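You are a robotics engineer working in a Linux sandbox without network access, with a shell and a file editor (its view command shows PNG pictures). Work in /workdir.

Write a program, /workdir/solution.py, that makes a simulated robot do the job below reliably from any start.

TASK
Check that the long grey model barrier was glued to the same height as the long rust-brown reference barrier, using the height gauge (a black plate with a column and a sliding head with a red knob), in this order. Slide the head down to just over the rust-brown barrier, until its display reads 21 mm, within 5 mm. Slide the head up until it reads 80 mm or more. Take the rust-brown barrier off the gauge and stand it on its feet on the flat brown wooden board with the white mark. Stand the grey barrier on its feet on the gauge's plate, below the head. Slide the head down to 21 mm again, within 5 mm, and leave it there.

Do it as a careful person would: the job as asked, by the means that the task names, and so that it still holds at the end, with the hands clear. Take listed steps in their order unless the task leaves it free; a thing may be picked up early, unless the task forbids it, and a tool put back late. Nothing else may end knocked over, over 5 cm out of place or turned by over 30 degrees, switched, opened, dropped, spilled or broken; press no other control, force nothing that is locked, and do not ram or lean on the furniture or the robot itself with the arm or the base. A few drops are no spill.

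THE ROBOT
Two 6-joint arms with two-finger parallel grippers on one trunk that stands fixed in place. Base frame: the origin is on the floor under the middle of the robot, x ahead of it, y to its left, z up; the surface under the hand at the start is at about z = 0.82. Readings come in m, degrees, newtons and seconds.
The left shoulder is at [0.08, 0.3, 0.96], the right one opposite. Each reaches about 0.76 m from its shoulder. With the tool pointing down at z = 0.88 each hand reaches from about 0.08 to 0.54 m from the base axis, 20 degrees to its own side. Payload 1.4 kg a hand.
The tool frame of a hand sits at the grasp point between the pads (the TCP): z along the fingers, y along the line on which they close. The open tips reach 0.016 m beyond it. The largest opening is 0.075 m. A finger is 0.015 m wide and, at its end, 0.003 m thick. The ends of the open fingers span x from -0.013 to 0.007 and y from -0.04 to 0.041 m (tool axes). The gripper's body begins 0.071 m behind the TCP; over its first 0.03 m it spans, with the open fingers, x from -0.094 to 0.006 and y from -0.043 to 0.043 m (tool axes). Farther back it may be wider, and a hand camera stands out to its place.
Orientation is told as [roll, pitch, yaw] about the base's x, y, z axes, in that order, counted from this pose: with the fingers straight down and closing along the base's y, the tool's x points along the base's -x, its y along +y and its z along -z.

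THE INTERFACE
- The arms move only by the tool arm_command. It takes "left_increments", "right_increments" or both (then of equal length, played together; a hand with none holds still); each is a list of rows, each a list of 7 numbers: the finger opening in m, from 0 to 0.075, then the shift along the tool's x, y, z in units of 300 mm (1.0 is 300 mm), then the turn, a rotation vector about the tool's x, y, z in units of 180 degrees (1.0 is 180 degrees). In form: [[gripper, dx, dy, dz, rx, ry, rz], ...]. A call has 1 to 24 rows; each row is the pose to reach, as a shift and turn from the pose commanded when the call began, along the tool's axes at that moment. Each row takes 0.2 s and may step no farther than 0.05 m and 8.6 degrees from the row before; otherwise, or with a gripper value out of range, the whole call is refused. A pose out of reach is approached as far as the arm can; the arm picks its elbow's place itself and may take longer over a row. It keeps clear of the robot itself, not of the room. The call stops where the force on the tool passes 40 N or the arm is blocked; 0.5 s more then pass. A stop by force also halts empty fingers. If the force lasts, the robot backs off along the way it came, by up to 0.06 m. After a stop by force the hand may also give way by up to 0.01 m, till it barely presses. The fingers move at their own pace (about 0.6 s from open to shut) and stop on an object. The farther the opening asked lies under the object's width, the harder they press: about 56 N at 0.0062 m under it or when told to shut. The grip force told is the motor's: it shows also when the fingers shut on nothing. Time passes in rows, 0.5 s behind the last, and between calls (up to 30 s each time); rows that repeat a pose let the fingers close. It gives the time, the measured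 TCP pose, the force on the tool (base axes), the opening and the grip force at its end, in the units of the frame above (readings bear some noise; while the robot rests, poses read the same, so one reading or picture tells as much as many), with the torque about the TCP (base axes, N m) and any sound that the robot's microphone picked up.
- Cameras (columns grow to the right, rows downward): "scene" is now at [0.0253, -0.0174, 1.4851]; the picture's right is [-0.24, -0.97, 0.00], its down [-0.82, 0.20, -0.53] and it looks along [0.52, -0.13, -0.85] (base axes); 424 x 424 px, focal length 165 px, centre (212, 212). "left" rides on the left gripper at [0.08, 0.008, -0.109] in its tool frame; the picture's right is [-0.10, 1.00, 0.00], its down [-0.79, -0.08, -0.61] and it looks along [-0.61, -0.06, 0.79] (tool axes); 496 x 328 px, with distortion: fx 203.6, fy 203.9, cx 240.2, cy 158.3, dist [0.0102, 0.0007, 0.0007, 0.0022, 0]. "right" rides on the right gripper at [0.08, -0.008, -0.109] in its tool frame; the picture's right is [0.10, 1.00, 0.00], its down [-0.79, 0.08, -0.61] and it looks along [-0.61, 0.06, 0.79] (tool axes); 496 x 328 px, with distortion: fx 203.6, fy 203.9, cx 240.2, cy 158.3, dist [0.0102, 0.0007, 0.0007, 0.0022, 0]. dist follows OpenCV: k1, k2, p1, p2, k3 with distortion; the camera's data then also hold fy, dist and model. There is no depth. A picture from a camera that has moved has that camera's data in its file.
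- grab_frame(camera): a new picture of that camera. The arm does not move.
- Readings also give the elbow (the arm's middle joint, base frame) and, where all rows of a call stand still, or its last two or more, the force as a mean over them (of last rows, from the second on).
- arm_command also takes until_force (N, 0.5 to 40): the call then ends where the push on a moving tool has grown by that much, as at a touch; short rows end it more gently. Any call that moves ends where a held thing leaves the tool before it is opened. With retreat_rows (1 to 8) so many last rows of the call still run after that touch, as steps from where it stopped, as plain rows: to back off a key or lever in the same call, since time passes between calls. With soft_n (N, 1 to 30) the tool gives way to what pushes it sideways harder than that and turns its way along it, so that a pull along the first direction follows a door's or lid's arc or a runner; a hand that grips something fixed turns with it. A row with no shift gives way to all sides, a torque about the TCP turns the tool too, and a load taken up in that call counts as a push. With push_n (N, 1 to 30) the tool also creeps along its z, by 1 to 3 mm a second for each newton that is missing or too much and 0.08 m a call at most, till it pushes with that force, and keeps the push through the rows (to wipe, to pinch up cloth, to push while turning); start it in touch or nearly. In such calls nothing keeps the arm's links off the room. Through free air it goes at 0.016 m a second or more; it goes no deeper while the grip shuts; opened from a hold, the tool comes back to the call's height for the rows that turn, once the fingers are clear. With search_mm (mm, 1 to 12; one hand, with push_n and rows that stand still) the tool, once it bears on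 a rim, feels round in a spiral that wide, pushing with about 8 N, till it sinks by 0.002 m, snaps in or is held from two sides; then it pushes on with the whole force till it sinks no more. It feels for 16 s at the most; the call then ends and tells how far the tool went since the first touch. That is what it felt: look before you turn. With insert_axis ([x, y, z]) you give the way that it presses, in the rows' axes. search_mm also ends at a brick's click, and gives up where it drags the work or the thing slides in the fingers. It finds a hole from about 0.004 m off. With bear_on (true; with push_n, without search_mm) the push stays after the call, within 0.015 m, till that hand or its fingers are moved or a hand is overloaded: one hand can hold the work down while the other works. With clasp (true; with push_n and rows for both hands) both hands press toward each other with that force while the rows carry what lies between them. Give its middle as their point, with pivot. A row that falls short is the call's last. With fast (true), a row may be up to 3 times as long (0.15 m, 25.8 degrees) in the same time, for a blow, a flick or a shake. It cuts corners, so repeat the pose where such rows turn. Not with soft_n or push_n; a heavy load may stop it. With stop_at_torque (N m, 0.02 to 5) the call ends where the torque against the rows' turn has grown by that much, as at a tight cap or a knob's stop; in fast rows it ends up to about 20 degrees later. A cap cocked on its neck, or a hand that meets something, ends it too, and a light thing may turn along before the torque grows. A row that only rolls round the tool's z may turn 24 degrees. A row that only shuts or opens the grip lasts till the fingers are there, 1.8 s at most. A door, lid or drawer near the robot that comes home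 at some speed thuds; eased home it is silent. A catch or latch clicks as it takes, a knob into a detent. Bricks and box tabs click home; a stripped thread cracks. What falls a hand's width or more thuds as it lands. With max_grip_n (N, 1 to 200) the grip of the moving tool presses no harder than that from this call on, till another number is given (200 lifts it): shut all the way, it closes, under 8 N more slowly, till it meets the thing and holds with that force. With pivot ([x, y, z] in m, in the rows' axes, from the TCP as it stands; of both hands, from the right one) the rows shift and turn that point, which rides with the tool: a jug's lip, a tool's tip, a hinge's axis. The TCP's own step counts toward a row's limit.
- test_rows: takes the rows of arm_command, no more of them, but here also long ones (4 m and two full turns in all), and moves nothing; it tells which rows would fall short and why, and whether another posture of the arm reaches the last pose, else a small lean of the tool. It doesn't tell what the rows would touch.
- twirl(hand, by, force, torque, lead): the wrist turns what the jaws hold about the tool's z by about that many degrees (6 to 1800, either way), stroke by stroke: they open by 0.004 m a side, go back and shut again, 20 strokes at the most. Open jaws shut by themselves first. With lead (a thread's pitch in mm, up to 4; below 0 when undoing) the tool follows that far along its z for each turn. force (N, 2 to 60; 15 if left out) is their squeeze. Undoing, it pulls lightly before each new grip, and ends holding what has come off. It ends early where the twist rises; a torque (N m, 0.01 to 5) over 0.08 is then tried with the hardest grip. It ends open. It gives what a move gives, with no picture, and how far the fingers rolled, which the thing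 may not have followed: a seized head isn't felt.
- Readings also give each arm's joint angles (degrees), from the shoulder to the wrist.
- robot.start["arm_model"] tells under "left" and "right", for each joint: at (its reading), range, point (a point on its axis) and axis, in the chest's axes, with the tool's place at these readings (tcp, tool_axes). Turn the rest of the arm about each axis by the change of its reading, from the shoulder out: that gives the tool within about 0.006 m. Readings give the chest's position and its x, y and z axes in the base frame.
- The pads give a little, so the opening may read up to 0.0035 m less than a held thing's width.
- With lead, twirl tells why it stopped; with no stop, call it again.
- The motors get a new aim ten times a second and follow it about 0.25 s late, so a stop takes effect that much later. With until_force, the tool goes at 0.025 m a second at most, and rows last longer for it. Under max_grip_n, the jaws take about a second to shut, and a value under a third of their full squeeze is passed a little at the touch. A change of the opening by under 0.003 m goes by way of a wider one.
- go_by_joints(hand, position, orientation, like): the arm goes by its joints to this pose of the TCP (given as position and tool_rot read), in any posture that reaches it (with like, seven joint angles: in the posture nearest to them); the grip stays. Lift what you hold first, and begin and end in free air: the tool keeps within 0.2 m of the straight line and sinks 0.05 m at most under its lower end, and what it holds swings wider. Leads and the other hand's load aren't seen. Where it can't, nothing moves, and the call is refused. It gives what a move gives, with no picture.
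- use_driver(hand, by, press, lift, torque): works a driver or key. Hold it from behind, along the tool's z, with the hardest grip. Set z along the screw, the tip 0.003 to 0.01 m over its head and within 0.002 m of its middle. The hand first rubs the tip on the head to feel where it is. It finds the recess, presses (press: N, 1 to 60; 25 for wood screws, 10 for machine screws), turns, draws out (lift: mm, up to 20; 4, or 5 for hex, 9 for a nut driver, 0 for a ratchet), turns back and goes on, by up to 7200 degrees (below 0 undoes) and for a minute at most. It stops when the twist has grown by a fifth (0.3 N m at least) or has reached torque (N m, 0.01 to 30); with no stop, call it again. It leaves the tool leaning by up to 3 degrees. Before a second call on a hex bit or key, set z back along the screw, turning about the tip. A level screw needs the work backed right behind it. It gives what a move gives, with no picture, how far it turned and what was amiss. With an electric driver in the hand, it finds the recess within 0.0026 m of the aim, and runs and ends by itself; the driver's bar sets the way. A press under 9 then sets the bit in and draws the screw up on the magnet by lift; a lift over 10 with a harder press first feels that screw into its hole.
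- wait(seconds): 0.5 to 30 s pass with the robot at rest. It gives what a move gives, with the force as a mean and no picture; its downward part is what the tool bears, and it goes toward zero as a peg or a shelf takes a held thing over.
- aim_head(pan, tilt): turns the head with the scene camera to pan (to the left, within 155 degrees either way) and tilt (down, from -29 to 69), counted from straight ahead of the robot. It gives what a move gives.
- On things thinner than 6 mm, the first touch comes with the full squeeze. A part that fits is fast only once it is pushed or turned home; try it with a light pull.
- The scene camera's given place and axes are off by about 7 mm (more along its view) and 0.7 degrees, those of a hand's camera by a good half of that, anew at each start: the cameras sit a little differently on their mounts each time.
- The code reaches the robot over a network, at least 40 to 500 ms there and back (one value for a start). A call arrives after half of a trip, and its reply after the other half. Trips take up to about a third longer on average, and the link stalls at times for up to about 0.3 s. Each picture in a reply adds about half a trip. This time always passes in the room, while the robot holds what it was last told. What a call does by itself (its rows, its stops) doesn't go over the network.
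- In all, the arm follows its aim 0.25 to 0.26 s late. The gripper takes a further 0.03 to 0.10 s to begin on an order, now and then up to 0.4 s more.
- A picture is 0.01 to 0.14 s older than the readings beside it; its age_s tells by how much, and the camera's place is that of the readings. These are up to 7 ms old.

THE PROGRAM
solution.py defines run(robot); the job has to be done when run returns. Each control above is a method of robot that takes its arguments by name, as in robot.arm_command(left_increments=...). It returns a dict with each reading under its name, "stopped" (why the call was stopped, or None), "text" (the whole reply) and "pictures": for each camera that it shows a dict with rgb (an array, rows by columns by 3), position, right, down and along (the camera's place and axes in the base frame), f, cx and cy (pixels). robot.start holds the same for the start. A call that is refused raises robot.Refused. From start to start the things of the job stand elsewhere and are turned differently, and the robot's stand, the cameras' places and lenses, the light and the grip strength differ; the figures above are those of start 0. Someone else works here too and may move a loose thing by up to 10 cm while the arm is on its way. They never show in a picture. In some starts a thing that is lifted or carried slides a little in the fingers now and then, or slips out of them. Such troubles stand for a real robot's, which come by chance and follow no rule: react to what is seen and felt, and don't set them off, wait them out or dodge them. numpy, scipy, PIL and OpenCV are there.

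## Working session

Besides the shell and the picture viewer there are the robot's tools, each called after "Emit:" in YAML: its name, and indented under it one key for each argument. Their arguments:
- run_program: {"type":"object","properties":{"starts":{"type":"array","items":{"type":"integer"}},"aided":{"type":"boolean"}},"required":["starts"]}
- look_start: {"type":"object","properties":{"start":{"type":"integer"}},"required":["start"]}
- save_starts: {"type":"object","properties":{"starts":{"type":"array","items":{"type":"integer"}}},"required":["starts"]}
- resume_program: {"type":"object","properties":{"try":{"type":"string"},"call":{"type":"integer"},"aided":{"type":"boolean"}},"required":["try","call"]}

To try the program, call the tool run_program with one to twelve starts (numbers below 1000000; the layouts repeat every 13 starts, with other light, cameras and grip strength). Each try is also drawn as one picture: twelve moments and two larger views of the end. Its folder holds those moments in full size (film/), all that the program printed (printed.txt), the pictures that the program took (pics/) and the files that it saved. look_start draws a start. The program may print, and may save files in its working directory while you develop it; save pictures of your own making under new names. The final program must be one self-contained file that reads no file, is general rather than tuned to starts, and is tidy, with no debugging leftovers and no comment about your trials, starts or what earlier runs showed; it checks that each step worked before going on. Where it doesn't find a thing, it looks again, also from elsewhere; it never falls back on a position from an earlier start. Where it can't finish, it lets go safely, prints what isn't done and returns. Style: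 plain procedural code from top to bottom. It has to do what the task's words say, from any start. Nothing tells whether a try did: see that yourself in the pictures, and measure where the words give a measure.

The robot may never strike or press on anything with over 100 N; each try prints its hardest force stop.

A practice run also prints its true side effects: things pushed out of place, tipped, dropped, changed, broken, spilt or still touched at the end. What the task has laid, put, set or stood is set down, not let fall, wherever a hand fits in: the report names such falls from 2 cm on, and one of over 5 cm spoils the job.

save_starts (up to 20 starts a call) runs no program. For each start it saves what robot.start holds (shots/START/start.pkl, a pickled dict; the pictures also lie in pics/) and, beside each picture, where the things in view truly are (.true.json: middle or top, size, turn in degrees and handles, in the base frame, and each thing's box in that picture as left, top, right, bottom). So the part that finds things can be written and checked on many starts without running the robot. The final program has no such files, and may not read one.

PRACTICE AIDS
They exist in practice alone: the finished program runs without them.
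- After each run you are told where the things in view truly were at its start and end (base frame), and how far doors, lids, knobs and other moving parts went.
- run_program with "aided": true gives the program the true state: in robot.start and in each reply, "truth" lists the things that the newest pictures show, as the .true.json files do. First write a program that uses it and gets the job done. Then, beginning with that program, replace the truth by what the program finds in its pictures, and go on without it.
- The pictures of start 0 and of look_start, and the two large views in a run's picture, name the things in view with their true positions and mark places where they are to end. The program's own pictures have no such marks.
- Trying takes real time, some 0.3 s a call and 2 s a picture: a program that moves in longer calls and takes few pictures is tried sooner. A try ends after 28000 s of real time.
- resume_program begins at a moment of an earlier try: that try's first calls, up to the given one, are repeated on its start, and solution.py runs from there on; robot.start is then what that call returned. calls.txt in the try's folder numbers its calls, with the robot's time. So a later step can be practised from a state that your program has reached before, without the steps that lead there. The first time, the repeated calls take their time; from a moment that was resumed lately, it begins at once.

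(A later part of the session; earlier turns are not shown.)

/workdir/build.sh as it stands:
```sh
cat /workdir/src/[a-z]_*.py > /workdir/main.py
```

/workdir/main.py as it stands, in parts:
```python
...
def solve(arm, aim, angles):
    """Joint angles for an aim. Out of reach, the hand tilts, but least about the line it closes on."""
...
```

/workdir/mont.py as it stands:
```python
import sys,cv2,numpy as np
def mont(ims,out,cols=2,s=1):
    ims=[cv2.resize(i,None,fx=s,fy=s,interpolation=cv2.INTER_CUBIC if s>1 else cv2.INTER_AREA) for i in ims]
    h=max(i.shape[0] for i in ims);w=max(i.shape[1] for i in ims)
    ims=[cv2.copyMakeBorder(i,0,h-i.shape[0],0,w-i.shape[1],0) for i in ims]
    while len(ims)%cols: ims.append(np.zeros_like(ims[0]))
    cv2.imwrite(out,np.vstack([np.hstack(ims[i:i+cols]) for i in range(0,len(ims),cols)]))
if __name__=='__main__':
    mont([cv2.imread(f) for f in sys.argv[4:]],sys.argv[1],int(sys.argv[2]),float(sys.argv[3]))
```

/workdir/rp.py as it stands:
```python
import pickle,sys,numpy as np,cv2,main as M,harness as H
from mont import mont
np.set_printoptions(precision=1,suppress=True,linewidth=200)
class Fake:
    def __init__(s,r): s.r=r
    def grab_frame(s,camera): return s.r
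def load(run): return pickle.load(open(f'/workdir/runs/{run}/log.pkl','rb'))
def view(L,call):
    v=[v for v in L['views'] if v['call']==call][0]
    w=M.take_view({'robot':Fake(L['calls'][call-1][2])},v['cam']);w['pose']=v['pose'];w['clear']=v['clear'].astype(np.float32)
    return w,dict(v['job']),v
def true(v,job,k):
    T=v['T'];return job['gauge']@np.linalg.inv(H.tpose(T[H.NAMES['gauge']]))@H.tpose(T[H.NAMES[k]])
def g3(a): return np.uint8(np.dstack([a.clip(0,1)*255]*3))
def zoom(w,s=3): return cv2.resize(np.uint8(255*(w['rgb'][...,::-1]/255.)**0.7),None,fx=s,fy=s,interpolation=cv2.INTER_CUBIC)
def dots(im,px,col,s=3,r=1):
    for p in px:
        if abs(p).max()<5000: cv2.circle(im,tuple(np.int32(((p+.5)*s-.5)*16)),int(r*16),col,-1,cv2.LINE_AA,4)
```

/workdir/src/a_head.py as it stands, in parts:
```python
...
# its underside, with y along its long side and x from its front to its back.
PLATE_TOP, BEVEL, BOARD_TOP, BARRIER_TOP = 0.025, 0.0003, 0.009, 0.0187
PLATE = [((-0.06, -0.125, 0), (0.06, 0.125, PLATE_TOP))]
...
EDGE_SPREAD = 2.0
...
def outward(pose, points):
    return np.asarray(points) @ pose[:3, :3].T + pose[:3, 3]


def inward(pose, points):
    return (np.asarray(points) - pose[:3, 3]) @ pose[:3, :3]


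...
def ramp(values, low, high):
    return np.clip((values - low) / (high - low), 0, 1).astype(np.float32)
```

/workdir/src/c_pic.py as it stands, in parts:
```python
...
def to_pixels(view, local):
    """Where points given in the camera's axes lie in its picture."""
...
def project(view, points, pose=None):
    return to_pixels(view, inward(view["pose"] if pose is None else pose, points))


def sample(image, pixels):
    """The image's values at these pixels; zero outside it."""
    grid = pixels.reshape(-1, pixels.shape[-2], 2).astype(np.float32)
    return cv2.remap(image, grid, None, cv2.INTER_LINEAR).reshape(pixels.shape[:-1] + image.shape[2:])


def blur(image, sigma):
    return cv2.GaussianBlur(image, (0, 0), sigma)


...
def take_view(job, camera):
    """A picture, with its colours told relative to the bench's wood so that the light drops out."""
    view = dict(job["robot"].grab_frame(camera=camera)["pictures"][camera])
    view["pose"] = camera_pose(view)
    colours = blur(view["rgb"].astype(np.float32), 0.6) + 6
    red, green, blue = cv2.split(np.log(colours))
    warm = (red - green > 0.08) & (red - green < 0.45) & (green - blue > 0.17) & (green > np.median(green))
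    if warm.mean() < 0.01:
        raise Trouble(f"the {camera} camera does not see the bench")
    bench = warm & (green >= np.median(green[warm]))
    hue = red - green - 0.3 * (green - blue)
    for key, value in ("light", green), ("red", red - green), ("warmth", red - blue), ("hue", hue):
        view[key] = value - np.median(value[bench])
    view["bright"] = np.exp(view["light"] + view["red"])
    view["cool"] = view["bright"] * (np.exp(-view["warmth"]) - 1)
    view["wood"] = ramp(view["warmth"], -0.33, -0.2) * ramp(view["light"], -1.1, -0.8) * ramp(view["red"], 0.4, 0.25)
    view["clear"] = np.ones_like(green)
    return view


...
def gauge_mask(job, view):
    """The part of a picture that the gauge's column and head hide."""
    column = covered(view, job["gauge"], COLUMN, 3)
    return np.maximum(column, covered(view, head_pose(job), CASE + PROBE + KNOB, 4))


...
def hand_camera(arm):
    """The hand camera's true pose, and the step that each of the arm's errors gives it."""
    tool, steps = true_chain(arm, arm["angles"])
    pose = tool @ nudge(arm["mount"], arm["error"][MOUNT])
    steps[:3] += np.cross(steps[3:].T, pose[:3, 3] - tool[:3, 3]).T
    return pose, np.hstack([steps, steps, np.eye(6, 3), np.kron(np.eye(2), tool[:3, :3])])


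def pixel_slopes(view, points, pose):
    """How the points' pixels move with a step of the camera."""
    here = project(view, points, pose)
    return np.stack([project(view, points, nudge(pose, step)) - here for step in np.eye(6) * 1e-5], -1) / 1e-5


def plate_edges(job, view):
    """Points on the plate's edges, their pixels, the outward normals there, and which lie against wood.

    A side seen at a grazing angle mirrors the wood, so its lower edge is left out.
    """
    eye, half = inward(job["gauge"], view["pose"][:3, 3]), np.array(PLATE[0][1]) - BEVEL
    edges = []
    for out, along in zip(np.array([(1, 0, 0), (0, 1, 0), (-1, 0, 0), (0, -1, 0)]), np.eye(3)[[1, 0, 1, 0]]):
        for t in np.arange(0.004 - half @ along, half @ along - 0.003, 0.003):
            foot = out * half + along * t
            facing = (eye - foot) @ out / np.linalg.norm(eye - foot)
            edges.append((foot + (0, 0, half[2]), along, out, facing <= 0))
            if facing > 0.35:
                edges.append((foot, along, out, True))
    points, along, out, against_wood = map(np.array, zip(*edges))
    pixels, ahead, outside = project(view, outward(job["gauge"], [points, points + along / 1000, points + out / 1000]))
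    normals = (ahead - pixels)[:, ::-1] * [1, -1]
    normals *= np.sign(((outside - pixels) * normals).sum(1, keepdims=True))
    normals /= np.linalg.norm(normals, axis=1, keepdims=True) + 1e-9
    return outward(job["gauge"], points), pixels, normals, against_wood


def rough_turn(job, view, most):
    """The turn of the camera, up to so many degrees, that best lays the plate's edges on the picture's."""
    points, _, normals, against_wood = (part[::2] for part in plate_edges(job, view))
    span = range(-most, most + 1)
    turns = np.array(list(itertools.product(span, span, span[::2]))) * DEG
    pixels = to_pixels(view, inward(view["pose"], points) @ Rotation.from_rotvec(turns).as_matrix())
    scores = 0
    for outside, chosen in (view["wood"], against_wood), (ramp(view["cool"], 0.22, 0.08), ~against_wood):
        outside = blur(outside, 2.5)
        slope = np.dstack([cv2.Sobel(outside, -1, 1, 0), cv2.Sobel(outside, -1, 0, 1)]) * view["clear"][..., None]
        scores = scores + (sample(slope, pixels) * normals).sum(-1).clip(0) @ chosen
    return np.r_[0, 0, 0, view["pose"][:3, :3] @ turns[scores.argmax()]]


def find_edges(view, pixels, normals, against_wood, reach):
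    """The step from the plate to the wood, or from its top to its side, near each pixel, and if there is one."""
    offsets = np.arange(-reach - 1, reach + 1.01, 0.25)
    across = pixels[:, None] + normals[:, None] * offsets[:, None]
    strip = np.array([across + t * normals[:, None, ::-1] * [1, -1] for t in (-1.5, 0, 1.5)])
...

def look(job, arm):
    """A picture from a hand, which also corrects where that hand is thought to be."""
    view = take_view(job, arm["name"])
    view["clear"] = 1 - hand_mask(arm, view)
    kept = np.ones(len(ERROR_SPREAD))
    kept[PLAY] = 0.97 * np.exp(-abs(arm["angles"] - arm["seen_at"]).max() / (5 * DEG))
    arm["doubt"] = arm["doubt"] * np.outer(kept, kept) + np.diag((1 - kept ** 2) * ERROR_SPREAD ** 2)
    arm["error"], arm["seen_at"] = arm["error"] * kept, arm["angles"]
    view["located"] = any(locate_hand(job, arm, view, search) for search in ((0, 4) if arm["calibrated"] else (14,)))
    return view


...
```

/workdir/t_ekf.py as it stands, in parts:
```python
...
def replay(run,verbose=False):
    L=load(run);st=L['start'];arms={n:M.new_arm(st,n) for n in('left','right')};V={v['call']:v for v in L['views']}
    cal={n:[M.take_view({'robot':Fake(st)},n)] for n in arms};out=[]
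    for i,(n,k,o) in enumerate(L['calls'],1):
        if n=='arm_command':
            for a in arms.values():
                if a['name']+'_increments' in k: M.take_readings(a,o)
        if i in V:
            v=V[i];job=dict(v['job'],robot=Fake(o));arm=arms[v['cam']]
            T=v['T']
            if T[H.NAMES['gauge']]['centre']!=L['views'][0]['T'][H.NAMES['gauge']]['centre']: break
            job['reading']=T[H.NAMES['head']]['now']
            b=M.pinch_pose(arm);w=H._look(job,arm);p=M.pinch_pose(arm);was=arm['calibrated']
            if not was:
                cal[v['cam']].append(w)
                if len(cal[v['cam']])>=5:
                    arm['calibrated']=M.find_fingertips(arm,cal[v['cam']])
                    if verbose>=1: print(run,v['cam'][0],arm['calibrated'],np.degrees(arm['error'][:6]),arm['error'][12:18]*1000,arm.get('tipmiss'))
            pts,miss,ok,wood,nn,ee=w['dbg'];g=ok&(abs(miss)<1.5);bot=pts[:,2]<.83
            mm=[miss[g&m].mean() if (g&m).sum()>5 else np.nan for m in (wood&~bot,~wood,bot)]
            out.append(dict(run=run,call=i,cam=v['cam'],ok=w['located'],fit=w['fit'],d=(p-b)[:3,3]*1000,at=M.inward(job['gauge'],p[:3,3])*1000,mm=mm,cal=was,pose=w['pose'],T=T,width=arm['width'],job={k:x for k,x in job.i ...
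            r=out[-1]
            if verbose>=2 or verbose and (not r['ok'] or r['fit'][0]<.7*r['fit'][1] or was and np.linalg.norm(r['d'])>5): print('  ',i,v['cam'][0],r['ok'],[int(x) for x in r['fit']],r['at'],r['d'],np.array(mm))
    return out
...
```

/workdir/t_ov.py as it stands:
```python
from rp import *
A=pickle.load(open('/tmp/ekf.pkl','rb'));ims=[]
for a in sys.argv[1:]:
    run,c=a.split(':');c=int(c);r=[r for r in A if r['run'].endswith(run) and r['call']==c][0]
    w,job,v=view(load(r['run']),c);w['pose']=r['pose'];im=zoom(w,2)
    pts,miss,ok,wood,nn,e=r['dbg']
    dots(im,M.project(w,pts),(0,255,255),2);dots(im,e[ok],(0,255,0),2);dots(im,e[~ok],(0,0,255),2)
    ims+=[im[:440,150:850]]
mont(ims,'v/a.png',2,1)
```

View /workdir/v/a.png

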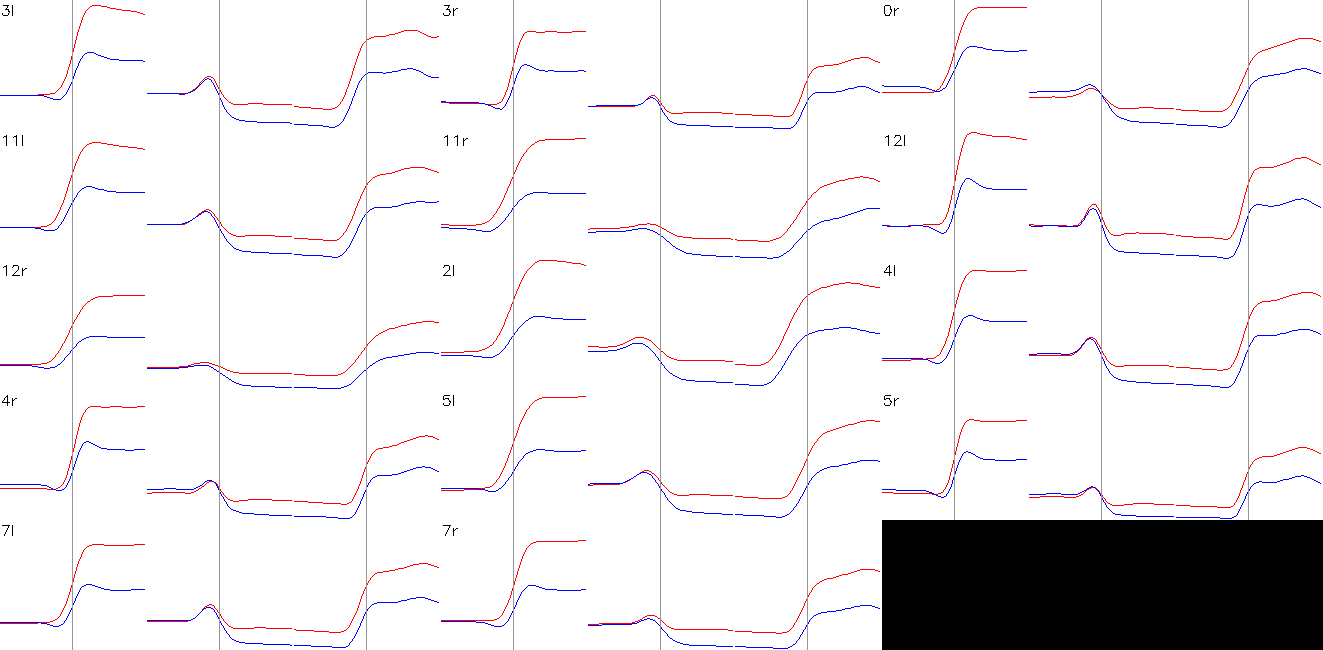

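```bash
cd /workdir && python3 - <<'E'
s=open('src/c_pic.py').read()
a=s.index('def plate_edges');b=s.index('def look(')
s=s[:a]+'''def plate_edges(job, view):
    """Points on the plate's edges, with their pixels, outward normals, edge numbers and if they lie against wood.

    A side seen at a grazing angle mirrors the wood, so its lower edge is left out.
    """
    eye, half = inward(job["gauge"], view["pose"][:3, 3]), np.array(PLATE[0][1])
    edges = []
    for side, out in enumerate(np.array([(1, 0, 0), (0, 1, 0), (-1, 0, 0), (0, -1, 0)])):
        along = abs(out[[1, 0, 2]])
        for t in np.arange(0.004 - half @ along, half @ along - 0.003, 0.003):
            foot = out * half + along * t
            facing = (eye - foot) @ out / np.linalg.norm(eye - foot)
            top = foot + (0, 0, PLATE_TOP - BEVEL) if facing > 0 else foot - out * BEVEL / 3 + (0, 0, PLATE_TOP - BEVEL / 3)
            edges.append((top, along, out, side, facing <= 0))
            if facing > 0.35:
                edges.append((foot + (0, 0, BOT), along, out, side + 4, True))
    points, along, out, numbers, against_wood = map(np.array, zip(*edges))
    pixels, ahead, outside = project(view, outward(job["gauge"], [points, points + along / 1000, points + out / 1000]))
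    normals = (ahead - pixels)[:, ::-1] * [1, -1]
    normals *= np.sign(((outside - pixels) * normals).sum(1, keepdims=True))
    normals /= np.linalg.norm(normals, axis=1, keepdims=True) + 1e-9
    return outward(job["gauge"], points), pixels, normals, numbers, against_wood


def rough_step(job, view, spread):
    """The step of the camera, out of many with this spread, that best lays the plate's edges on the picture's."""
    points, _, normals, _, against_wood = (part[::3] for part in plate_edges(job, view))
    local, axes, best = inward(view["pose"], points), view["pose"][:3, :3], np.zeros((1, 6))
    draws = np.random.default_rng(0).multivariate_normal(np.zeros(6), spread, 8000)
    for scale, sigma in (1.3, 6), (0.5, 3.5), (0.2, 2):
        steps = best[np.arange(len(draws)) % len(best)] + scale * draws
        moved = (local - (steps[:, :3] @ axes)[:, None]) @ Rotation.from_rotvec(steps[:, 3:] @ axes).as_matrix()
        pixels, scores = to_pixels(view, moved), 0
        for outside, chosen in (view["wood"], against_wood), (ramp(view["cool"], 0.22, 0.08), ~against_wood):
            outside = blur(outside, sigma)
            slope = np.dstack([cv2.Sobel(outside, -1, 1, 0), cv2.Sobel(outside, -1, 0, 1)]) * view["clear"][..., None]
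            scores = scores + (sample(slope, pixels) * normals).sum(-1).clip(0) @ chosen
        best = steps[np.argsort(-scores)[:40]]
    return best[0]


def find_edges(view, pixels, normals, against_wood, reach):
    """The step from the plate to the wood, or from its top to its side, near each pixel, and if there is one."""
    offsets = np.arange(-reach - 1, reach + 1.01, 0.25)
    across = pixels[:, None] + normals[:, None] * offsets[:, None]
    strip = np.array([across + t * normals[:, None, ::-1] * [1, -1] for t in (-1.5, 0, 1.5)])
    red, _, blue = np.moveaxis(sample(view["linear"], strip).mean(0), -1, 0)
    profile = np.where(against_wood[:, None], red, 2 * (red - blue))
    rise = profile[:, 8:] - profile[:, :-8]
    near_peak = abs(np.arange(rise.shape[1]) - rise.argmax(1)[:, None]) <= 4
    weight = (rise - 0.75 * rise.max(1, keepdims=True)).clip(1e-6) * near_peak
    edges = pixels + normals * (weight @ offsets[4:-4] / weight.sum(1))[:, None]
    inside, outside = edges - 3 * normals, edges + 3 * normals
    beyond = np.where(against_wood, sample(view["wood"], outside) > 0.6, sample(view["cool"], outside) < 0.14)
    return edges, (rise.max(1) > 0.05) & beyond & (sample(view["wood"], inside) < 0.4)


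def locate_hand(job, arm, view, search):
    """Update the arm's errors so that the plate's edges fit the picture. Tells whether they do."""
    before, weight_before = arm["error"], np.linalg.inv(arm["doubt"])
    view["pose"], steps = hand_camera(arm)
    if search:
        spread = steps @ arm["doubt"] @ steps.T
        arm["error"] = before + arm["doubt"] @ steps.T @ np.linalg.solve(spread, rough_step(job, view, search * spread))
        view["pose"], steps = hand_camera(arm)
    clear = view["clear"] * (1 - gauge_mask(job, view)) * (abs(view["hue"] + 0.05) < 0.25)
    for reach in 6, 4, 3, 2:
        points, pixels, normals, numbers, against_wood = plate_edges(job, view)
        edges, found = find_edges(view, pixels, normals, against_wood, reach)
        in_sight = sample(clear, edges + 3 * normals) * sample(clear, edges - 3 * normals) > 0.99
        for _ in range(3):
            miss = ((edges - project(view, points)) * normals).sum(1)
            slopes = np.einsum("ni,nij->nj", normals, pixel_slopes(view, points, view["pose"])) @ steps
            trusted = slopes.T * (found & in_sight) / (1 + (2 * miss / reach) ** 2) ** 2 / EDGE_SPREAD ** 2
            doubt = np.linalg.inv(trusted @ slopes + weight_before)
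            arm["error"] = arm["error"] + doubt @ (trusted @ miss + weight_before @ (before - arm["error"]))
            view["pose"], steps = hand_camera(arm)
    shown, fitting = np.bincount(numbers, in_sight), np.bincount(numbers, in_sight & found & (abs(miss) < 1.2))
    view["fit"] = fitting.sum(), shown.sum()
    view["edges"] = np.int32([fitting, shown])
    view["dbg"] = points, miss, found & in_sight, against_wood, normals, edges
    if fitting.sum() < 0.6 * shown.sum() or np.sum(fitting > 3) < 2 or np.any(fitting[:4] < 0.3 * shown[:4] - 4):
        arm["error"] = before
        view["pose"] = hand_camera(arm)[0]
        return False
    arm["doubt"] = doubt
    return True


'''+s[b:]
s=s.replace('((0, 4) if arm["calibrated"] else (14,))','((0, 4) if arm["calibrated"] else (1, 3))')
s=s.replace('''    view["bright"] = np''','''    view["linear"] = np.float32(view["rgb"] / np.median(colours[bench], axis=0)) ** 2.2
    view["bright"] = np''')
open('src/c_pic.py','w').write(s)
s=open('src/a_head.py').read()
s=s.replace('0.025, 0.0003, 0.009, 0.0187','0.025, 0.001, 0.009, 0.0187\nBOT = 0.0')
open('src/a_head.py','w').write(s)
s=open('t_ekf.py').read()
s=s.replace("r['d'],np.array(mm))","r['d'],np.array(mm),*w['edges'])")
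s=s.replace("    A=[]\n","    A=[]\n    for k,v in os.environ.items():\n        if k.startswith('M_'): setattr(M,k[2:],eval(v))\n")
open('t_ekf.py','w').write(s)
E
sh build.sh; time python3 t_ekf.py 1 '00[78]*' | cut -c1-150
```

```text
   6 l True [131, 197] [-62.9 160.9 131. ] [-13.1  10.    3.6] [-0.  -0.1  nan] [33 10 79  7  0  2] [33 38 81  7  0 38]
007_start3 l True [-0.2  0.4 -0.2  4.7 -0.6  3.5] [-3.  14.8  0.1  6.4  0.4 -6.8] [-3.5  1.  -0.4  1.3]
007_start3 r True [ 1.4  0.4  1.1  0.1  3.  -0.7] [-8.6 -0.7  7.3  3.   3.  -3. ] [-5.4 -2.9 -6.9 -3.1]
008_start0 l True [-0.6  0.8  0.2 -0.5  0.4 -2.8] [18.5  1.7  7.9  0.1  0.1  4. ] [-0.9  0.5 -4.3  1.2]
008_start0 r True [-1.2  0.3  0.5  0.  -0.6 -4.6] [21.3  9.4  5.7  1.7  2.3 -3.9] [-1.5 -1.9 -1.4 -2.3]
   103 r True [102, 102] [-83.3  22.9  68.9] [ 5.1 -4.9  2.3] [-0.   0.1  nan] [37 38 27  0] [37 38 27  0]
008_start1 l True [-0.6  0.8  0.   1.7  1.2  2.7] [ -7.1 -15.8   6.6   0.5   0.6   4.6] [-2.7  2.9 -5.8  3.7]
008_start1 r True [ 0.   0.3  0.4  3.7 -0.4 -3.9] [ 11.9 -20.2   0.9   6.9   0.1   1.9] [ 0.2  3.5 -2.2  3.4]
   6 l False [141, 198] [-51. 147. 125.] [-0.2 -0.1 -0.1] [-0.1 -0.   0. ] [32  0 73  0  0 36] [32 38 81  9  0 38]
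008_start11 l True [ 0.1  0.2 -0.3 -3.8  0.2 -0.1] [-16.    7.7   3.8   4.9  -0.9  -5. ] [ 0.3 -0.2  2.2 -0.8]
008_start11 r True [-0.7  0.4  0.7 -0.7 -2.2  0.3] [-0.2 -4.2  6.5  4.2  0.1 -2.9] [-2.  -1.2 -3.  -1.2]
008_start12 l True [0.2 0.6 0.1 2.4 1.4 3.7] [ 1.8  1.4  3.8 -0.6 -0.4  0.1] [-0.4 -2.6 -2.8 -0.8]
008_start12 r True [ 0.   0.5 -0.2  0.6  2.8  1.6] [-11.1  -6.4   3.7  -0.7  -4.4   4.9] [7.9 1.7 3.7 2.2]
   6 l True [135, 196] [-57.  162.8 137.1] [-7.3  2.1  5.8] [ 0.  -0.2  nan] [30 37 56  9  0  3] [30 38 81  9  0 38]
008_start2 l True [ 0.3  0.5 -0.4 -1.1  3.  -0.8] [-4.7 -4.6  5.4 -0.9  4.4 -1.7] [-4.6 -3.3 -6.4 -2.1]
   6 l True [122, 197] [-57.8 148.9 125.9] [-0.6  9.6  0.3] [-0.3  0.   nan] [28 38 45 10  0  1] [28 38 81 12  0 38]
008_start4 l True [-1.1  0.4  0.  -0.4  1.1 -2.4] [-21.4 -10.3   5.6  -0.5  -0.8   1.7] [ 2.2  0.  -0.7 -0.6]
008_start4 r True [-1.   0.3 -0.   2.8 -0.8  4.7] [-4.6 -4.2  1.6 -4.1  3.1  0.9] [ 3.8 -2.3  1.1 -3.1]
   6 l False [133, 198] [-49.9 140.  133.6] [0.1 0.2 0.1] [-0.1 -0.4 -0.1] [32  0 64  9  0 28] [32 38 81  9  0 38]
008_start5 l True [-0.5  0.4 -0.3  1.8  1.4 -3.2] [ -2.1 -12.5   1.   -4.8   0.1   7.1] [6.5 0.9 2.  0.2]
008_start5 r True [ 0.1  0.5  1.3  0.6 -0.2 -1.5] [ 5.9 -5.2  6.9  5.9  2.1 -1.9] [-4.6 -0.9 -6.4 -1.1]
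008_start7 l True [-1.3  0.5 -0.2  0.4 -0.6 -1.6] [-17.7  -3.1   3.5  -0.   -2.   -1.4] [-0.8 -1.9 -2.8 -1.7]
008_start7 r True [ 0.5  0.1  0.5 -3.5 -1.6 -5. ] [-22.4  -8.8   3.7  -2.3  -0.5  -1.1] [ 1.2 -4.2 -1.4 -4.8]
253 fail 2 rms d [ 9.5 11.2  8.4] mm x10; bias x10 [-0.1 -0.  -0.3]
real	0m25.544s
user	0m43.585s
sys	0m1.069s
```

```bash
cd /workdir && python3 t_ov.py start3:4 start3:6 start4:4 start4:6 start5:4 start5:6
```

```text
(no output)
```

View /workdir/v/a.png

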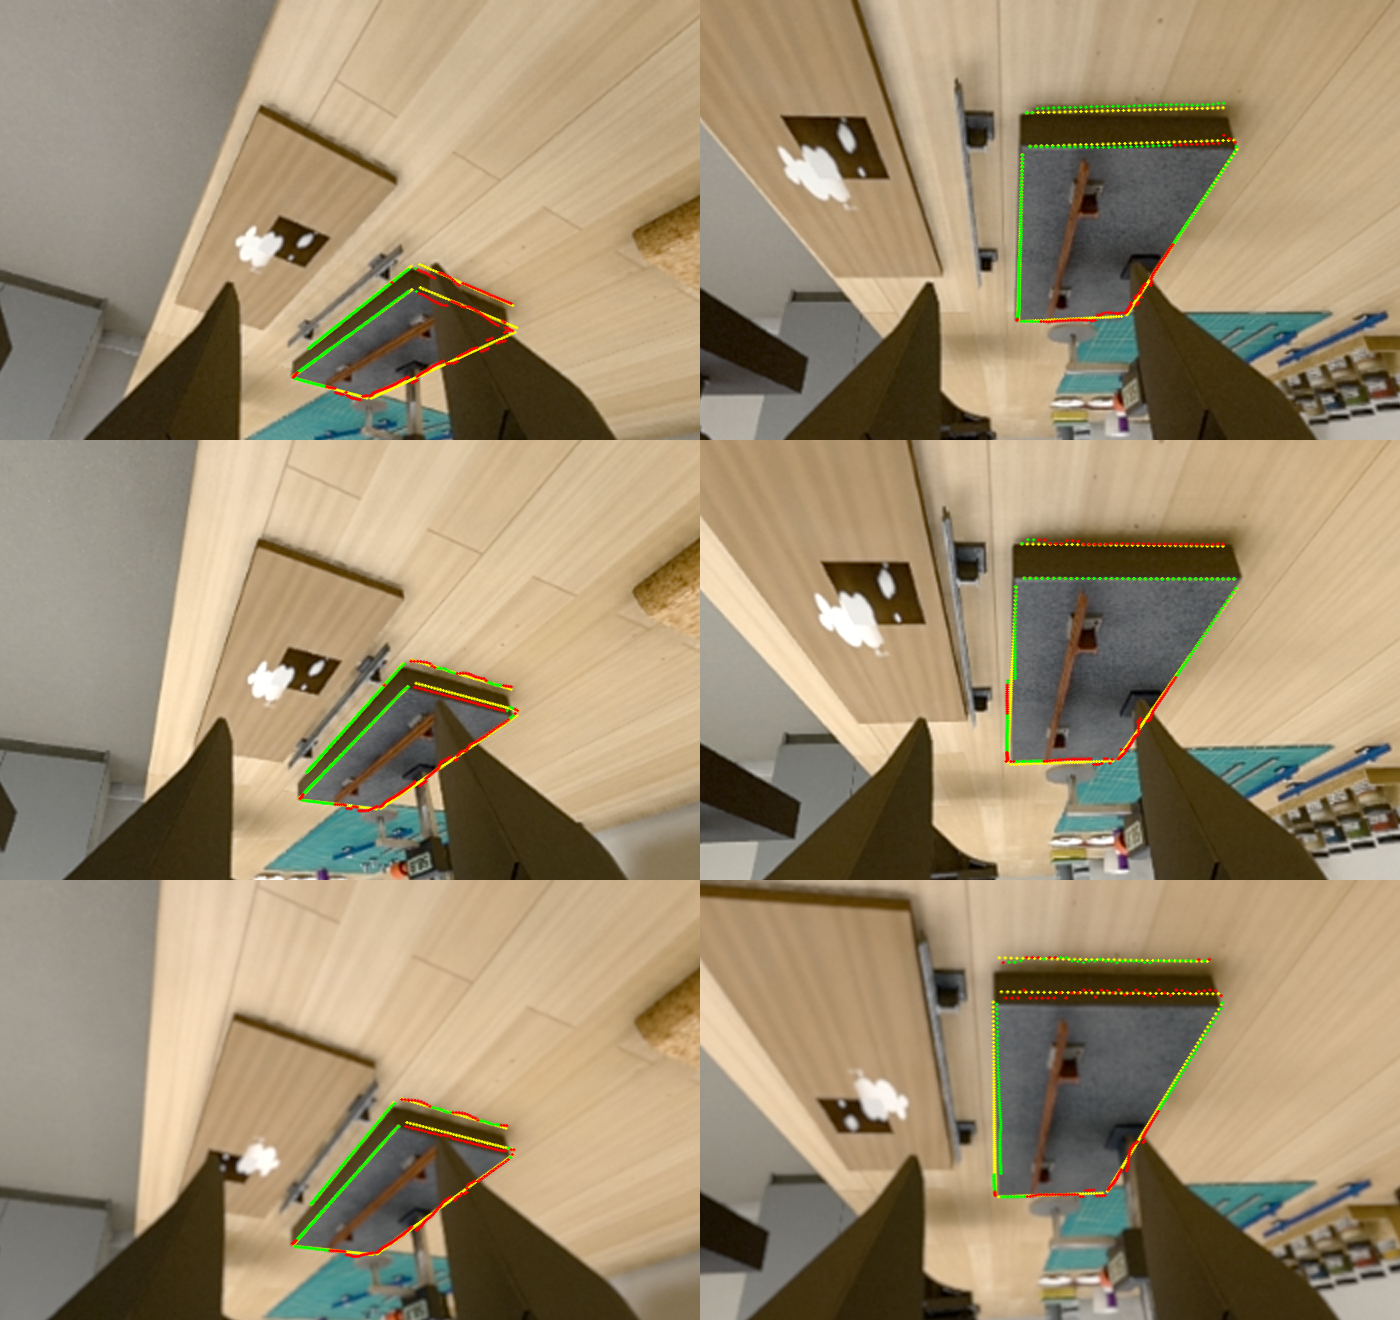

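```bash
cd /workdir && python3 - <<'E'
s=open('src/c_pic.py').read()
a=s.index('def plate_edges');b=s.index('def find_edges(')
s=s[:a]+'''def plate_edges(job, view):
    """Points around the plate's top, with their pixels, outward normals, sides and whether that side is hidden."""
    eye, half = inward(job["gauge"], view["pose"][:3, 3]), np.array(PLATE[0][1])
    edges = []
    for side, out in enumerate(np.array([(1, 0, 0), (0, 1, 0), (-1, 0, 0), (0, -1, 0)])):
        along, hidden = abs(out[[1, 0, 2]]), eye @ out < half @ abs(out)
        middle = (half - BEVEL / 3 if hidden else half - (0, 0, BEVEL)) * (out + (0, 0, 1))
        edges += [(middle + along * t, along, out, side, hidden)
                  for t in np.arange(0.004 - half @ along, half @ along - 0.003, 0.003)]
    points, along, out, sides, hidden = map(np.array, zip(*edges))
    pixels, ahead, outside = project(view, outward(job["gauge"], [points, points + along / 1000, points + out / 1000]))
    normals = (ahead - pixels)[:, ::-1] * [1, -1]
    normals *= np.sign(((outside - pixels) * normals).sum(1, keepdims=True))
    normals /= np.linalg.norm(normals, axis=1, keepdims=True) + 1e-9
    return outward(job["gauge"], points), pixels, normals, sides, hidden


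def rough_step(job, view, spread):
    """The step of the camera, out of many with this spread, that best lays the plate's edges on the picture's."""
    points, _, normals, _, _ = (part[::3] for part in plate_edges(job, view))
    local, axes, best = inward(view["pose"], points), view["pose"][:3, :3], np.zeros((1, 6))
    draws = np.random.default_rng(0).multivariate_normal(np.zeros(6), spread, 8000)
    for scale, sigma in (1.3, 6), (0.5, 3.5), (0.2, 2):
        steps = best[np.arange(len(draws)) % len(best)] + scale * draws
        moved = (local - (steps[:, :3] @ axes)[:, None]) @ Rotation.from_rotvec(steps[:, 3:] @ axes).as_matrix()
        stone = blur(view["stone"], sigma)
        slope = -np.dstack([cv2.Sobel(stone, -1, 1, 0), cv2.Sobel(stone, -1, 0, 1)]) * view["clear"][..., None]
        scores = (sample(slope, to_pixels(view, moved)) * normals).sum(-1).clip(0).sum(1)
        best = steps[np.argsort(-scores)[:40]]
    return best[0]


'''+s[b:]
a=s.index('def find_edges(');b=s.index('def locate_hand')
s=s[:a]+'''def find_edges(view, pixels, normals, hidden, reach):
    """Where the plate's cool grey top ends near each pixel, and whether it does."""
    offsets = np.arange(-reach - 1, reach + 1.01, 0.25)
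    across = pixels[:, None] + normals[:, None] * offsets[:, None]
    strip = np.array([across + t * normals[:, None, ::-1] * [1, -1] for t in (-1.5, 0, 1.5)])
    red, _, blue = np.moveaxis(sample(view["linear"], strip).mean(0), -1, 0)
    profile = red - blue * ~hidden[:, None] if reach <= RED_REACH else -sample(view["cool"], strip).mean(0)
    rise = profile[:, 8:] - profile[:, :-8]
    near_peak = abs(np.arange(rise.shape[1]) - rise.argmax(1)[:, None]) <= 4
    weight = (rise - 0.75 * rise.max(1, keepdims=True)).clip(1e-6) * near_peak
    edges = pixels + normals * (weight @ offsets[4:-4] / weight.sum(1))[:, None]
    return edges, sample(view["cool"], edges - 3 * normals) - sample(view["cool"], edges + 3 * normals) > 0.07


'''+s[b:]
s=s.replace('numbers, against_wood = plate','sides, hidden = plate').replace('normals, against_wood, reach','normals, hidden, reach').replace('np.bincount(numbers','np.bincount(sides').replace('in_sight, against_wood,','in_sight, hidden,').replace('fitting[:4] < 0.3 * shown[:4]','fitting < 0.3 * shown')
s=s.replace('''    view["clear"] = np.ones''','''    view["stone"] = ramp(view["cool"], 0.07, 0.17) * ramp(view["hue"], -0.35, -0.25) * ramp(view["light"], -0.1, -0.3)
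    view["clear"] = np.ones''')
open('src/c_pic.py','w').write(s)
s=open('src/a_head.py').read()
s=s.replace('BOT = 0.0','RED_REACH = 2')
open('src/a_head.py','w').write(s)
E
sh build.sh; time python3 t_ekf.py 1 '00[78]*' | cut -c1-150; M_RED_REACH=0 python3 t_ekf.py 0 '00[78]*';  M_EDGE_SPREAD=1 python3 t_ekf.py 0 '00[78]*'
```

```text
007_start3 l True [ 0.   0.6 -0.2  4.9 -0.6  3.8] [-0.4 17.7  2.   6.6  0.7 -6.7] [-5.8  0.7 -3.7  1.1]
007_start3 r True [ 1.   0.3 -0.1  1.1  2.8 -1.3] [-12.1  -2.3   3.2   2.5   2.2  -3.2] [ 1.8 -1.3  0.9 -1.4]
008_start0 l True [-0.8  0.7  0.2 -0.5  0.4 -2.9] [18.   0.7  7.2  0.2  0.2  4.1] [-1.3  1.3 -4.4  1.9]
008_start0 r True [-0.9  0.3  0.1  0.2 -0.8 -4.6] [22.   4.2  3.5  1.6  1.9 -3.9] [ 0.6 -1.2  0.9 -1.6]
   103 r True [103, 103] [-83.5  22.9  68.7] [ 5.9 -4.3  2.6] [0.  0.3 nan] [38 38 27  0] [38 38 27  0]
008_start1 l True [-0.5  0.7 -0.   1.7  1.2  2.7] [ -6.8 -15.2   6.1   0.6   0.6   4.7] [-2.7  3.7 -5.8  4.4]
008_start1 r True [ 0.5 -0.1  0.6  4.  -0.5 -3.5] [ 15.6 -24.1   0.2   7.    0.4   1.9] [-3.9  4.1 -5.9  4. ]
008_start11 l True [-0.5  0.3 -0.6 -3.9 -0.  -0.7] [-19.1   6.7   3.9   4.8  -0.6  -5.2] [-3.2 -1.  -2.7 -1.4]
008_start11 r True [-0.8  0.4 -0.1 -0.3 -2.5 -0.2] [-4.4 -7.8  4.9  3.7 -0.5 -3.1] [ 3.9 -0.7  2.7 -0.7]
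   30 r False [73, 102] [ 19.5 -61.1 135.9] [ 0.1 -0.3 -0.4] [ 0.5 -0.1  nan] [30  0 43  0] [30  0 43 29]
008_start12 l True [0.1 0.4 0.  2.6 1.4 3.5] [ 2.5  0.3  2.4 -0.4 -0.3  0.2] [-1.2 -1.7 -3.2  0.1]
008_start12 r True [ 0.2  0.6 -0.1  0.4  2.7  1.7] [-11.1  -8.4   5.1  -0.7  -4.4   5. ] [7.8 1.2 2.9 1.7]
   32 r False [78, 104] [  6.6 -70.2 145.8] [ 0.2 -0.1  0.4] [-0. -0. nan] [32  0 46  0] [32  0 46 26]
   34 r False [66, 87] [ 33.5 -59.1 127.6] [0. 0. 0.] [-0.1 -0.1  nan] [32  0 34  0] [32  0 34 21]
   37 r True [112, 120] [ 33.2 -46.9 125.7] [ 0.6  5.1 -0.2] [ 0.5 -0.1  nan] [43  0 40 29] [43  0 40 37]
008_start2 l True [ 0.3  0.4 -0.4 -0.9  2.9 -0.8] [-3.8 -4.5  4.8 -0.6  4.4 -1.5] [-5.  -2.6 -6.7 -1.4]
008_start4 l True [ 0.5  0.3 -0.3 -0.3  0.7 -1.6] [-13.    9.8   2.9  -0.5   0.1   1.8] [-3.1  0.3 -6.1 -0.1]
008_start4 r True [-0.9  0.3 -0.1  2.8 -0.8  4.6] [-4.1 -5.7  0.9 -4.   3.   0.9] [ 4.1 -2.3  1.5 -3.1]
   8 l False [137, 151] [-115.6   46.4  140.2] [0.5 0.3 0.1] [0.1 0.  nan] [24 32 81  0] [24 32 81 14]
008_start5 l True [ 0.9  0.1  0.   1.7  0.8 -2.2] [ 7.1  9.4  4.3 -4.9  0.6  7.4] [ 1.6  0.7 -5.1  0.4]
   17 r False [91, 160] [ -58.5 -147.8  126.1] [0.1 0.  0.1] [-0.   0.1  nan] [30 11 12 38] [30 11 81 38]
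008_start5 r True [ 0.   0.2  0.2  1.9 -0.2 -1.9] [ 3.8 -5.4  0.9  5.6  1.5 -1.7] [-4.8  3.7 -2.7  3.9]
008_start7 l True [-0.2  0.4 -0.3  0.5 -0.7 -0.8] [-11.2   8.4   2.7   0.2  -1.7  -1.3] [-2.7 -1.7 -4.7 -1.5]
008_start7 r True [ 0.5  0.   0.4 -3.4 -1.6 -5. ] [-22.3  -8.5   2.6  -2.2  -0.4  -1. ] [ 0.7 -4.1 -1.5 -4.7]
253 fail 5 rms d [ 9.4 11.5  8.3] mm x10; bias x10 [ 0.5 -0.2  nan]
253 fail 2 rms d [13.8 13.  10.5] mm x10; bias x10 [-0.5 -0.1  nan]
253 fail 0 rms d [10.8 13.5  9.5] mm x10; bias x10 [ 0.1 -0.1  nan]/workdir/t_ekf.py:35: RuntimeWarning: Mean of empty slice
  print(len(A),'fail',sum(not r['ok'] for r in A),'rms d',np.sqrt(np.mean([r['d']**2 for r in C],0)*100),'mm x10; bias x10',np.nanmean([r['mm'] for r in A],0)*10)

real	0m19.594s
user	0m17.962s
sys	0m1.669s
/workdir/t_ekf.py:35: RuntimeWarning: Mean of empty slice
  print(len(A),'fail',sum(not r['ok'] for r in A),'rms d',np.sqrt(np.mean([r['d']**2 for r in C],0)*100),'mm x10; bias x10',np.nanmean([r['mm'] for r in A],0)*10)
/workdir/t_ekf.py:35: RuntimeWarning: Mean of empty slice
  print(len(A),'fail',sum(not r['ok'] for r in A),'rms d',np.sqrt(np.mean([r['d']**2 for r in C],0)*100),'mm x10; bias x10',np.nanmean([r['mm'] for r in A],0)*10)
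```

```bash
cd /workdir && python3 - <<'E'
s=open('src/c_pic.py').read()
s=s.replace('for reach in 6, 4, 3, 2:','for reach, spread in (8, 0.7), (5, 0.7), (3, 1), (2, EDGE_SPREAD):').replace('(1 + (2 * miss / reach) ** 2) ** 2 / EDGE_SPREAD ** 2','(1 + (2 * miss / reach) ** 2) ** 2 / spread ** 2')
open('src/c_pic.py','w').write(s)
E
sh build.sh; python3 -W ignore t_ekf.py 1 '00[78]*' | grep -v "^00" | cut -c1-150
cat > t_model.py <<'E'
from rp import *
from scipy.optimize import minimize
A=pickle.load(open('/tmp/ekf.pkl','rb'))
G={};last=None
for r in A:
    if not r['ok']: continue
    if r['run']!=last: L=load(r['run']);last=r['run']
    arm=r['arm'];w=dict(L['calls'][r['call']-1][2]['pictures'][r['cam']]);w['pose']=r['pose']
    g=G.setdefault((r['run'],r['cam']),dict(ref=None,rows=[]))
    g['rows'].append((r,w))
    # last direction
    qs=[np.array(o[r['cam']+'_joint angles'])[arm['joints']] for n,k,o in L['calls'][:r['call']] if n=='arm_command']
    d=np.zeros(6)
    for a,b in zip(qs,qs[1:]): d=np.where(abs(b-a)>.25,np.sign(b-a),d)
    r['dir']=d
names=['off%d'%i for i in range(6)]+['standt','standr','mountt','mountr','focal','linkt','linkr']+['slope%d'%i for i in range(6)]+['back%d'%i for i in range(6)]+['play%d'%i for i in range(6)]+['white','len','edge','grow']
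x0=dict(zip(names,[2,1,1,3,3,3,15,.3,4,.3,.3,1,.1]+[.3]*6+[.05]*6+[.1]*6+[.03,15,.2,.2]))
D=[]
for key,g in G.items():
    ref=g['rows'][-1][0]['arm']['error'].copy();ref[6:12]=0
    F={k:[] for k in('J','st','sr','mt','mr','f','lt','lr','q','dir','y','v','grow')}
    for vi,(r,w) in enumerate(g['rows']):
        arm=dict(r['arm'],error=ref);pose,steps=M.hand_camera(arm)
        pts,miss,ok,hid,nn,e=r['dbg'];loc=M.inward(r['job']['gauge'],pts)
        S=np.einsum('ni,nij->nj',nn,M.pixel_slopes(w,pts,pose));y=((e-M.project(w,pts,pose))*nn).sum(1)+S@steps@ref
        foc=((e-[w['cx'],w['cy']])*nn).sum(1)/100
        # link frames
        spin=np.eye(3);place=np.zeros(3);lt=[];lr=[]
        for p,a,q in list(zip(arm['pivots'],arm['axes'],arm['angles']-arm['zero']))[:5]:
            pv=spin@p+place;spin=spin@cv2.Rodrigues(a*q)[0];place=pv-spin@p
            lt.append(np.vstack([spin,np.zeros((3,3))]));lr.append(np.vstack([np.cross(spin.T,pose[:3,3]-pv).T,spin]))
        lt=np.hstack(lt);lr=np.hstack(lr);sr=np.vstack([np.cross(np.eye(3),pose[:3,3]-r['job']['gauge'][:3,3]).T,np.eye(3)])
        for side in (loc[:,0]>.059,loc[:,0]<-.059,loc[:,1]>.124,loc[:,1]<-.124):
            idx=np.nonzero(side&ok&(abs(miss)<1.2))[0]
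            if len(idx)<8: continue
            for part in np.array_split(idx,2 if len(idx)>20 else 1):
                s=S[part].mean(0)
                for k,v in dict(J=s@steps[:,:6]*M.DEG,st=s[:3]/1000,sr=s@sr*M.DEG,mt=s@steps[:,15:18]/1000,mr=s@steps[:,18:]*M.DEG,f=[foc[part].mean()],lt=s@lt/1000,lr=s@lr*M.DEG,q=arm['angles']-arm['zero'],dir=r['dir'],y=y[part].mean(),v=vi,grow=[hid[part].mean(),1-hid[part].mean()]).items(): F[k].append(v)
    F={k:np.array(v) for k,v in F.items()};K={}
    for i in range(6):
        J=F['J'][:,i];K['off%d'%i]=np.outer(J,J);K['slope%d'%i]=np.outer(J*F['q'][:,i],J*F['q'][:,i]);K['back%d'%i]=np.outer(J*F['dir'][:,i],J*F['dir'][:,i])
    for n,k in dict(standt='st',standr='sr',mountt='mt',mountr='mr',focal='f',linkt='lt',linkr='lr',grow='grow').items(): K[n]=F[k]@F[k].T
    K['white']=F['J']@F['J'].T*(F['v'][:,None]==F['v']);K['edge']=np.eye(len(F['y']))
    F['d2']=(np.degrees(F['q'][:,None]-F['q'])**2).sum(-1)
    D.append((F,K))
def nll(x):
    p=dict(zip(names,np.exp(x)));t=0;gr=dict.fromkeys(names,0)
    for F,K in D:
        E=np.exp(-F['d2']/2/p['len']**2)
        for i in range(6): K['play%d'%i]=K['off%d'%i]*E
        C=sum(p[n]**2*K[n] for n in K);Ci=np.linalg.inv(C);a=Ci@F['y'];t+=.5*(a@F['y']+np.linalg.slogdet(C)[1]);W=Ci-np.outer(a,a)
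        for n in K: gr[n]+=p[n]**2*(W*K[n]).sum()
        gr['len']+=.5*(W*sum(p['play%d'%i]**2*K['play%d'%i] for i in range(6))*F['d2']).sum()/p['len']**2
    return t,np.array([gr[n] for n in names])
r=minimize(nll,np.log([x0[n] for n in names]),jac=True,method='L-BFGS-B',options=dict(maxiter=80))
print(r.fun,{n:round(float(v),2) for n,v in zip(names,np.exp(r.x))})
E
time python3 t_model.py
```

```text
   28 r False [77, 97] [  5.3 -70.4 144.6] [ 0.2 -0.5 -0.2] [ 0.5 -0.1  nan] [32  0 45  0] [32  0 45 20]
   30 r False [67, 85] [ 32.6 -60.5 125.3] [0. 0. 0.] [-0.1 -0.1  nan] [29  0 38  0] [29  0 38 18]
   103 r True [102, 102] [-83.5  22.9  68.7] [ 6.  -4.2  2.7] [0.  0.3 nan] [37 38 27  0] [37 38 27  0]
   30 r False [75, 104] [ 19.5 -61.3 135.9] [ 0.  -0.3 -0.4] [ 0.3 -0.1  nan] [31  0 44  0] [31  0 44 29]
   32 r False [79, 105] [  6.4 -70.2 145.8] [ 0.2 -0.1  0.4] [-0. -0. nan] [33  0 46  0] [33  0 46 26]
   34 r False [66, 87] [ 33.3 -59.1 127.6] [-0.  0.  0.] [-0.1 -0.1  nan] [31  0 35  0] [31  0 35 21]
   37 r True [109, 120] [ 33.1 -46.8 125.6] [ 0.7  5.2 -0.3] [ 0.5 -0.1  nan] [43  0 40 26] [43  0 40 37]
253 fail 5 rms d [ 9.3 11.5  8.4] mm x10; bias x10 [ 0.4 -0.2  nan]
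-226.13070588267652 {'off0': 0.37, 'off1': 0.37, 'off2': 0.01, 'off3': 2.73, 'off4': 1.61, 'off5': 3.03, 'standt': 8.69, 'standr': 0.19, 'mountt': 5.87, 'mountr': 0.18, 'focal': 0.21, 'linkt': 1.53, 'linkr': 0.01, 'slope0': 0.02, 'slope1': 0.05, 'slope2': 0.01, 'slope3': 0.19, 'slope4': 0.38, 'slope5': 0.0, 'back0': 0.13, 'back1': 0.07, 'back2': 0.0, 'back3': 0.0, 'back4': 0.0, 'back5': 0.0, 'play0': 0.14, 'play1': 0.06, 'play2': 0.0, 'play3': 0.15, 'play4': 0.1, 'play5': 0.19, 'white': 0.05, 'len': 20.24, 'edge': 0.09, 'grow': 0.97}
real	0m3.653s
user	0m6.561s
sys	0m0.108s
```

```bash
cd /workdir && cat >> t_model.py <<'E'
p=dict(zip(names,np.exp(r.x)))
for key,(F,K) in zip(G,D):
    a=np.linalg.solve(sum(p[n]**2*K[n] for n in K),F['y'])
    print(key[0][4:],key[1][0],len(set(F['v'])),'grow',p['grow']**2*F['grow'].T@a,'f',p['focal']**2*F['f'].T@a,'mt',p['mountt']**2*F['mt'].T@a,'tips',G[key]['rows'][-1][0]['arm']['error'][15:18]*1000,'off',np.array([p['off%d'%i]**2 for i in range(6)])*(F['J'].T@a))
E
python3 t_model.py | tail -17;  python3 t_ov.py start12:32 start11:30
```

```text
start3 l 31 grow [ 0.5 -0.8] f [0.1] mt [  8.7   0.2 -11.2] tips [ 7.1  0.5 -7.1] off [ 0.1  0.  -0.   5.9 -0.5  3.9]
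start3 r 29 grow [ 0.1 -1.1] f [0.] mt [ 3.6  1.5 -8. ] tips [ 3.7  2.6 -3.2] off [ 0.6  0.1 -0.   1.7  2.9 -1.3]
start0 l 18 grow [ 0.7 -1.1] f [-0.1] mt [ 0.9 -0.3  1.4] tips [0.5 0.3 4.1] off [-0.2  0.3  0.   0.4  0.4 -2.5]
start0 r 24 grow [ 0.1 -1.1] f [-0.] mt [ 2.5  1.6 -8.4] tips [ 2.7  2.3 -4.5] off [-0.4  0.3  0.   1.  -0.4 -4.1]
start1 l 6 grow [ 0.8 -1.4] f [0.1] mt [ 0.7 -2.  -7.1] tips [0.7 0.7 4.7] off [-0.   0.2  0.   3.   1.5  3.4]
start1 r 8 grow [ 0.3 -0.9] f [0.] mt [ 7.7 -1.8 -2.5] tips [7.2 0.4 1.8] off [-0.   0.1  0.   4.8 -0.3 -3.9]
start11 l 7 grow [ 0.4 -1. ] f [0.1] mt [  6.3  -3.  -13.1] tips [ 4.7 -0.6 -5.3] off [ 0.1  0.  -0.  -3.6  0.3  0.3]
start11 r 6 grow [ 0.3 -1.2] f [-0.] mt [  8.    1.4 -10.2] tips [ 3.8 -0.5 -3. ] off [-0.3 -0.1 -0.   1.  -2.1  0.6]
start12 l 33 grow [ 0.6 -1.4] f [0.1] mt [-0.9 -0.7 -5.8] tips [ 0.  -0.3 -0.1] off [ 0.2  0.2 -0.   3.4  1.5  3.4]
start12 r 26 grow [ 0. -1.] f [0.1] mt [ 0.1 -3.4 -5.5] tips [ 0.4 -4.3  5. ] off [0.4 0.1 0.  1.5 3.  2.6]
start2 l 6 grow [ 0.7 -1.7] f [0.1] mt [ -2.8   3.  -14. ] tips [-0.7  4.2 -1.6] off [ 0.4  0.3  0.  -0.4  3.5 -0.4]
start4 l 7 grow [ 0.9 -1.7] f [0.1] mt [ 2.2 -1.5 -7.7] tips [-0.5  0.1  1.8] off [ 0.1  0.2  0.   0.4  0.8 -1.2]
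start4 r 7 grow [ 0.5 -1.3] f [0.] mt [-3.7  3.3 -3.7] tips [-3.7  3.1  0.9] off [-0.3  0.2  0.   3.3 -0.7  5.2]
start5 l 8 grow [-0.  -0.6] f [0.1] mt [-4.   1.5 -1.4] tips [-4.2  0.6  7.4] off [ 0.1  0.4  0.   1.8  1.  -2.4]
start5 r 18 grow [-0.7 -0. ] f [0.2] mt [ 6.5 -0.4 -0.4] tips [ 5.9  2.1 -2.1] off [ 0.1  0.5  0.   2.  -0.2 -1.4]
start7 l 7 grow [ 0.9 -1.5] f [0.] mt [ 2.4 -3.7 -9.9] tips [ 0.1 -1.7 -1.4] off [-0.1  0.2  0.   1.2 -0.4 -0.3]
start7 r 7 grow [ 0.2 -1.2] f [0.1] mt [-1.4 -0.1 -8.2] tips [-2.1 -1.1 -1. ] off [-0.   0.1  0.  -2.6 -1.5 -5.7]
```

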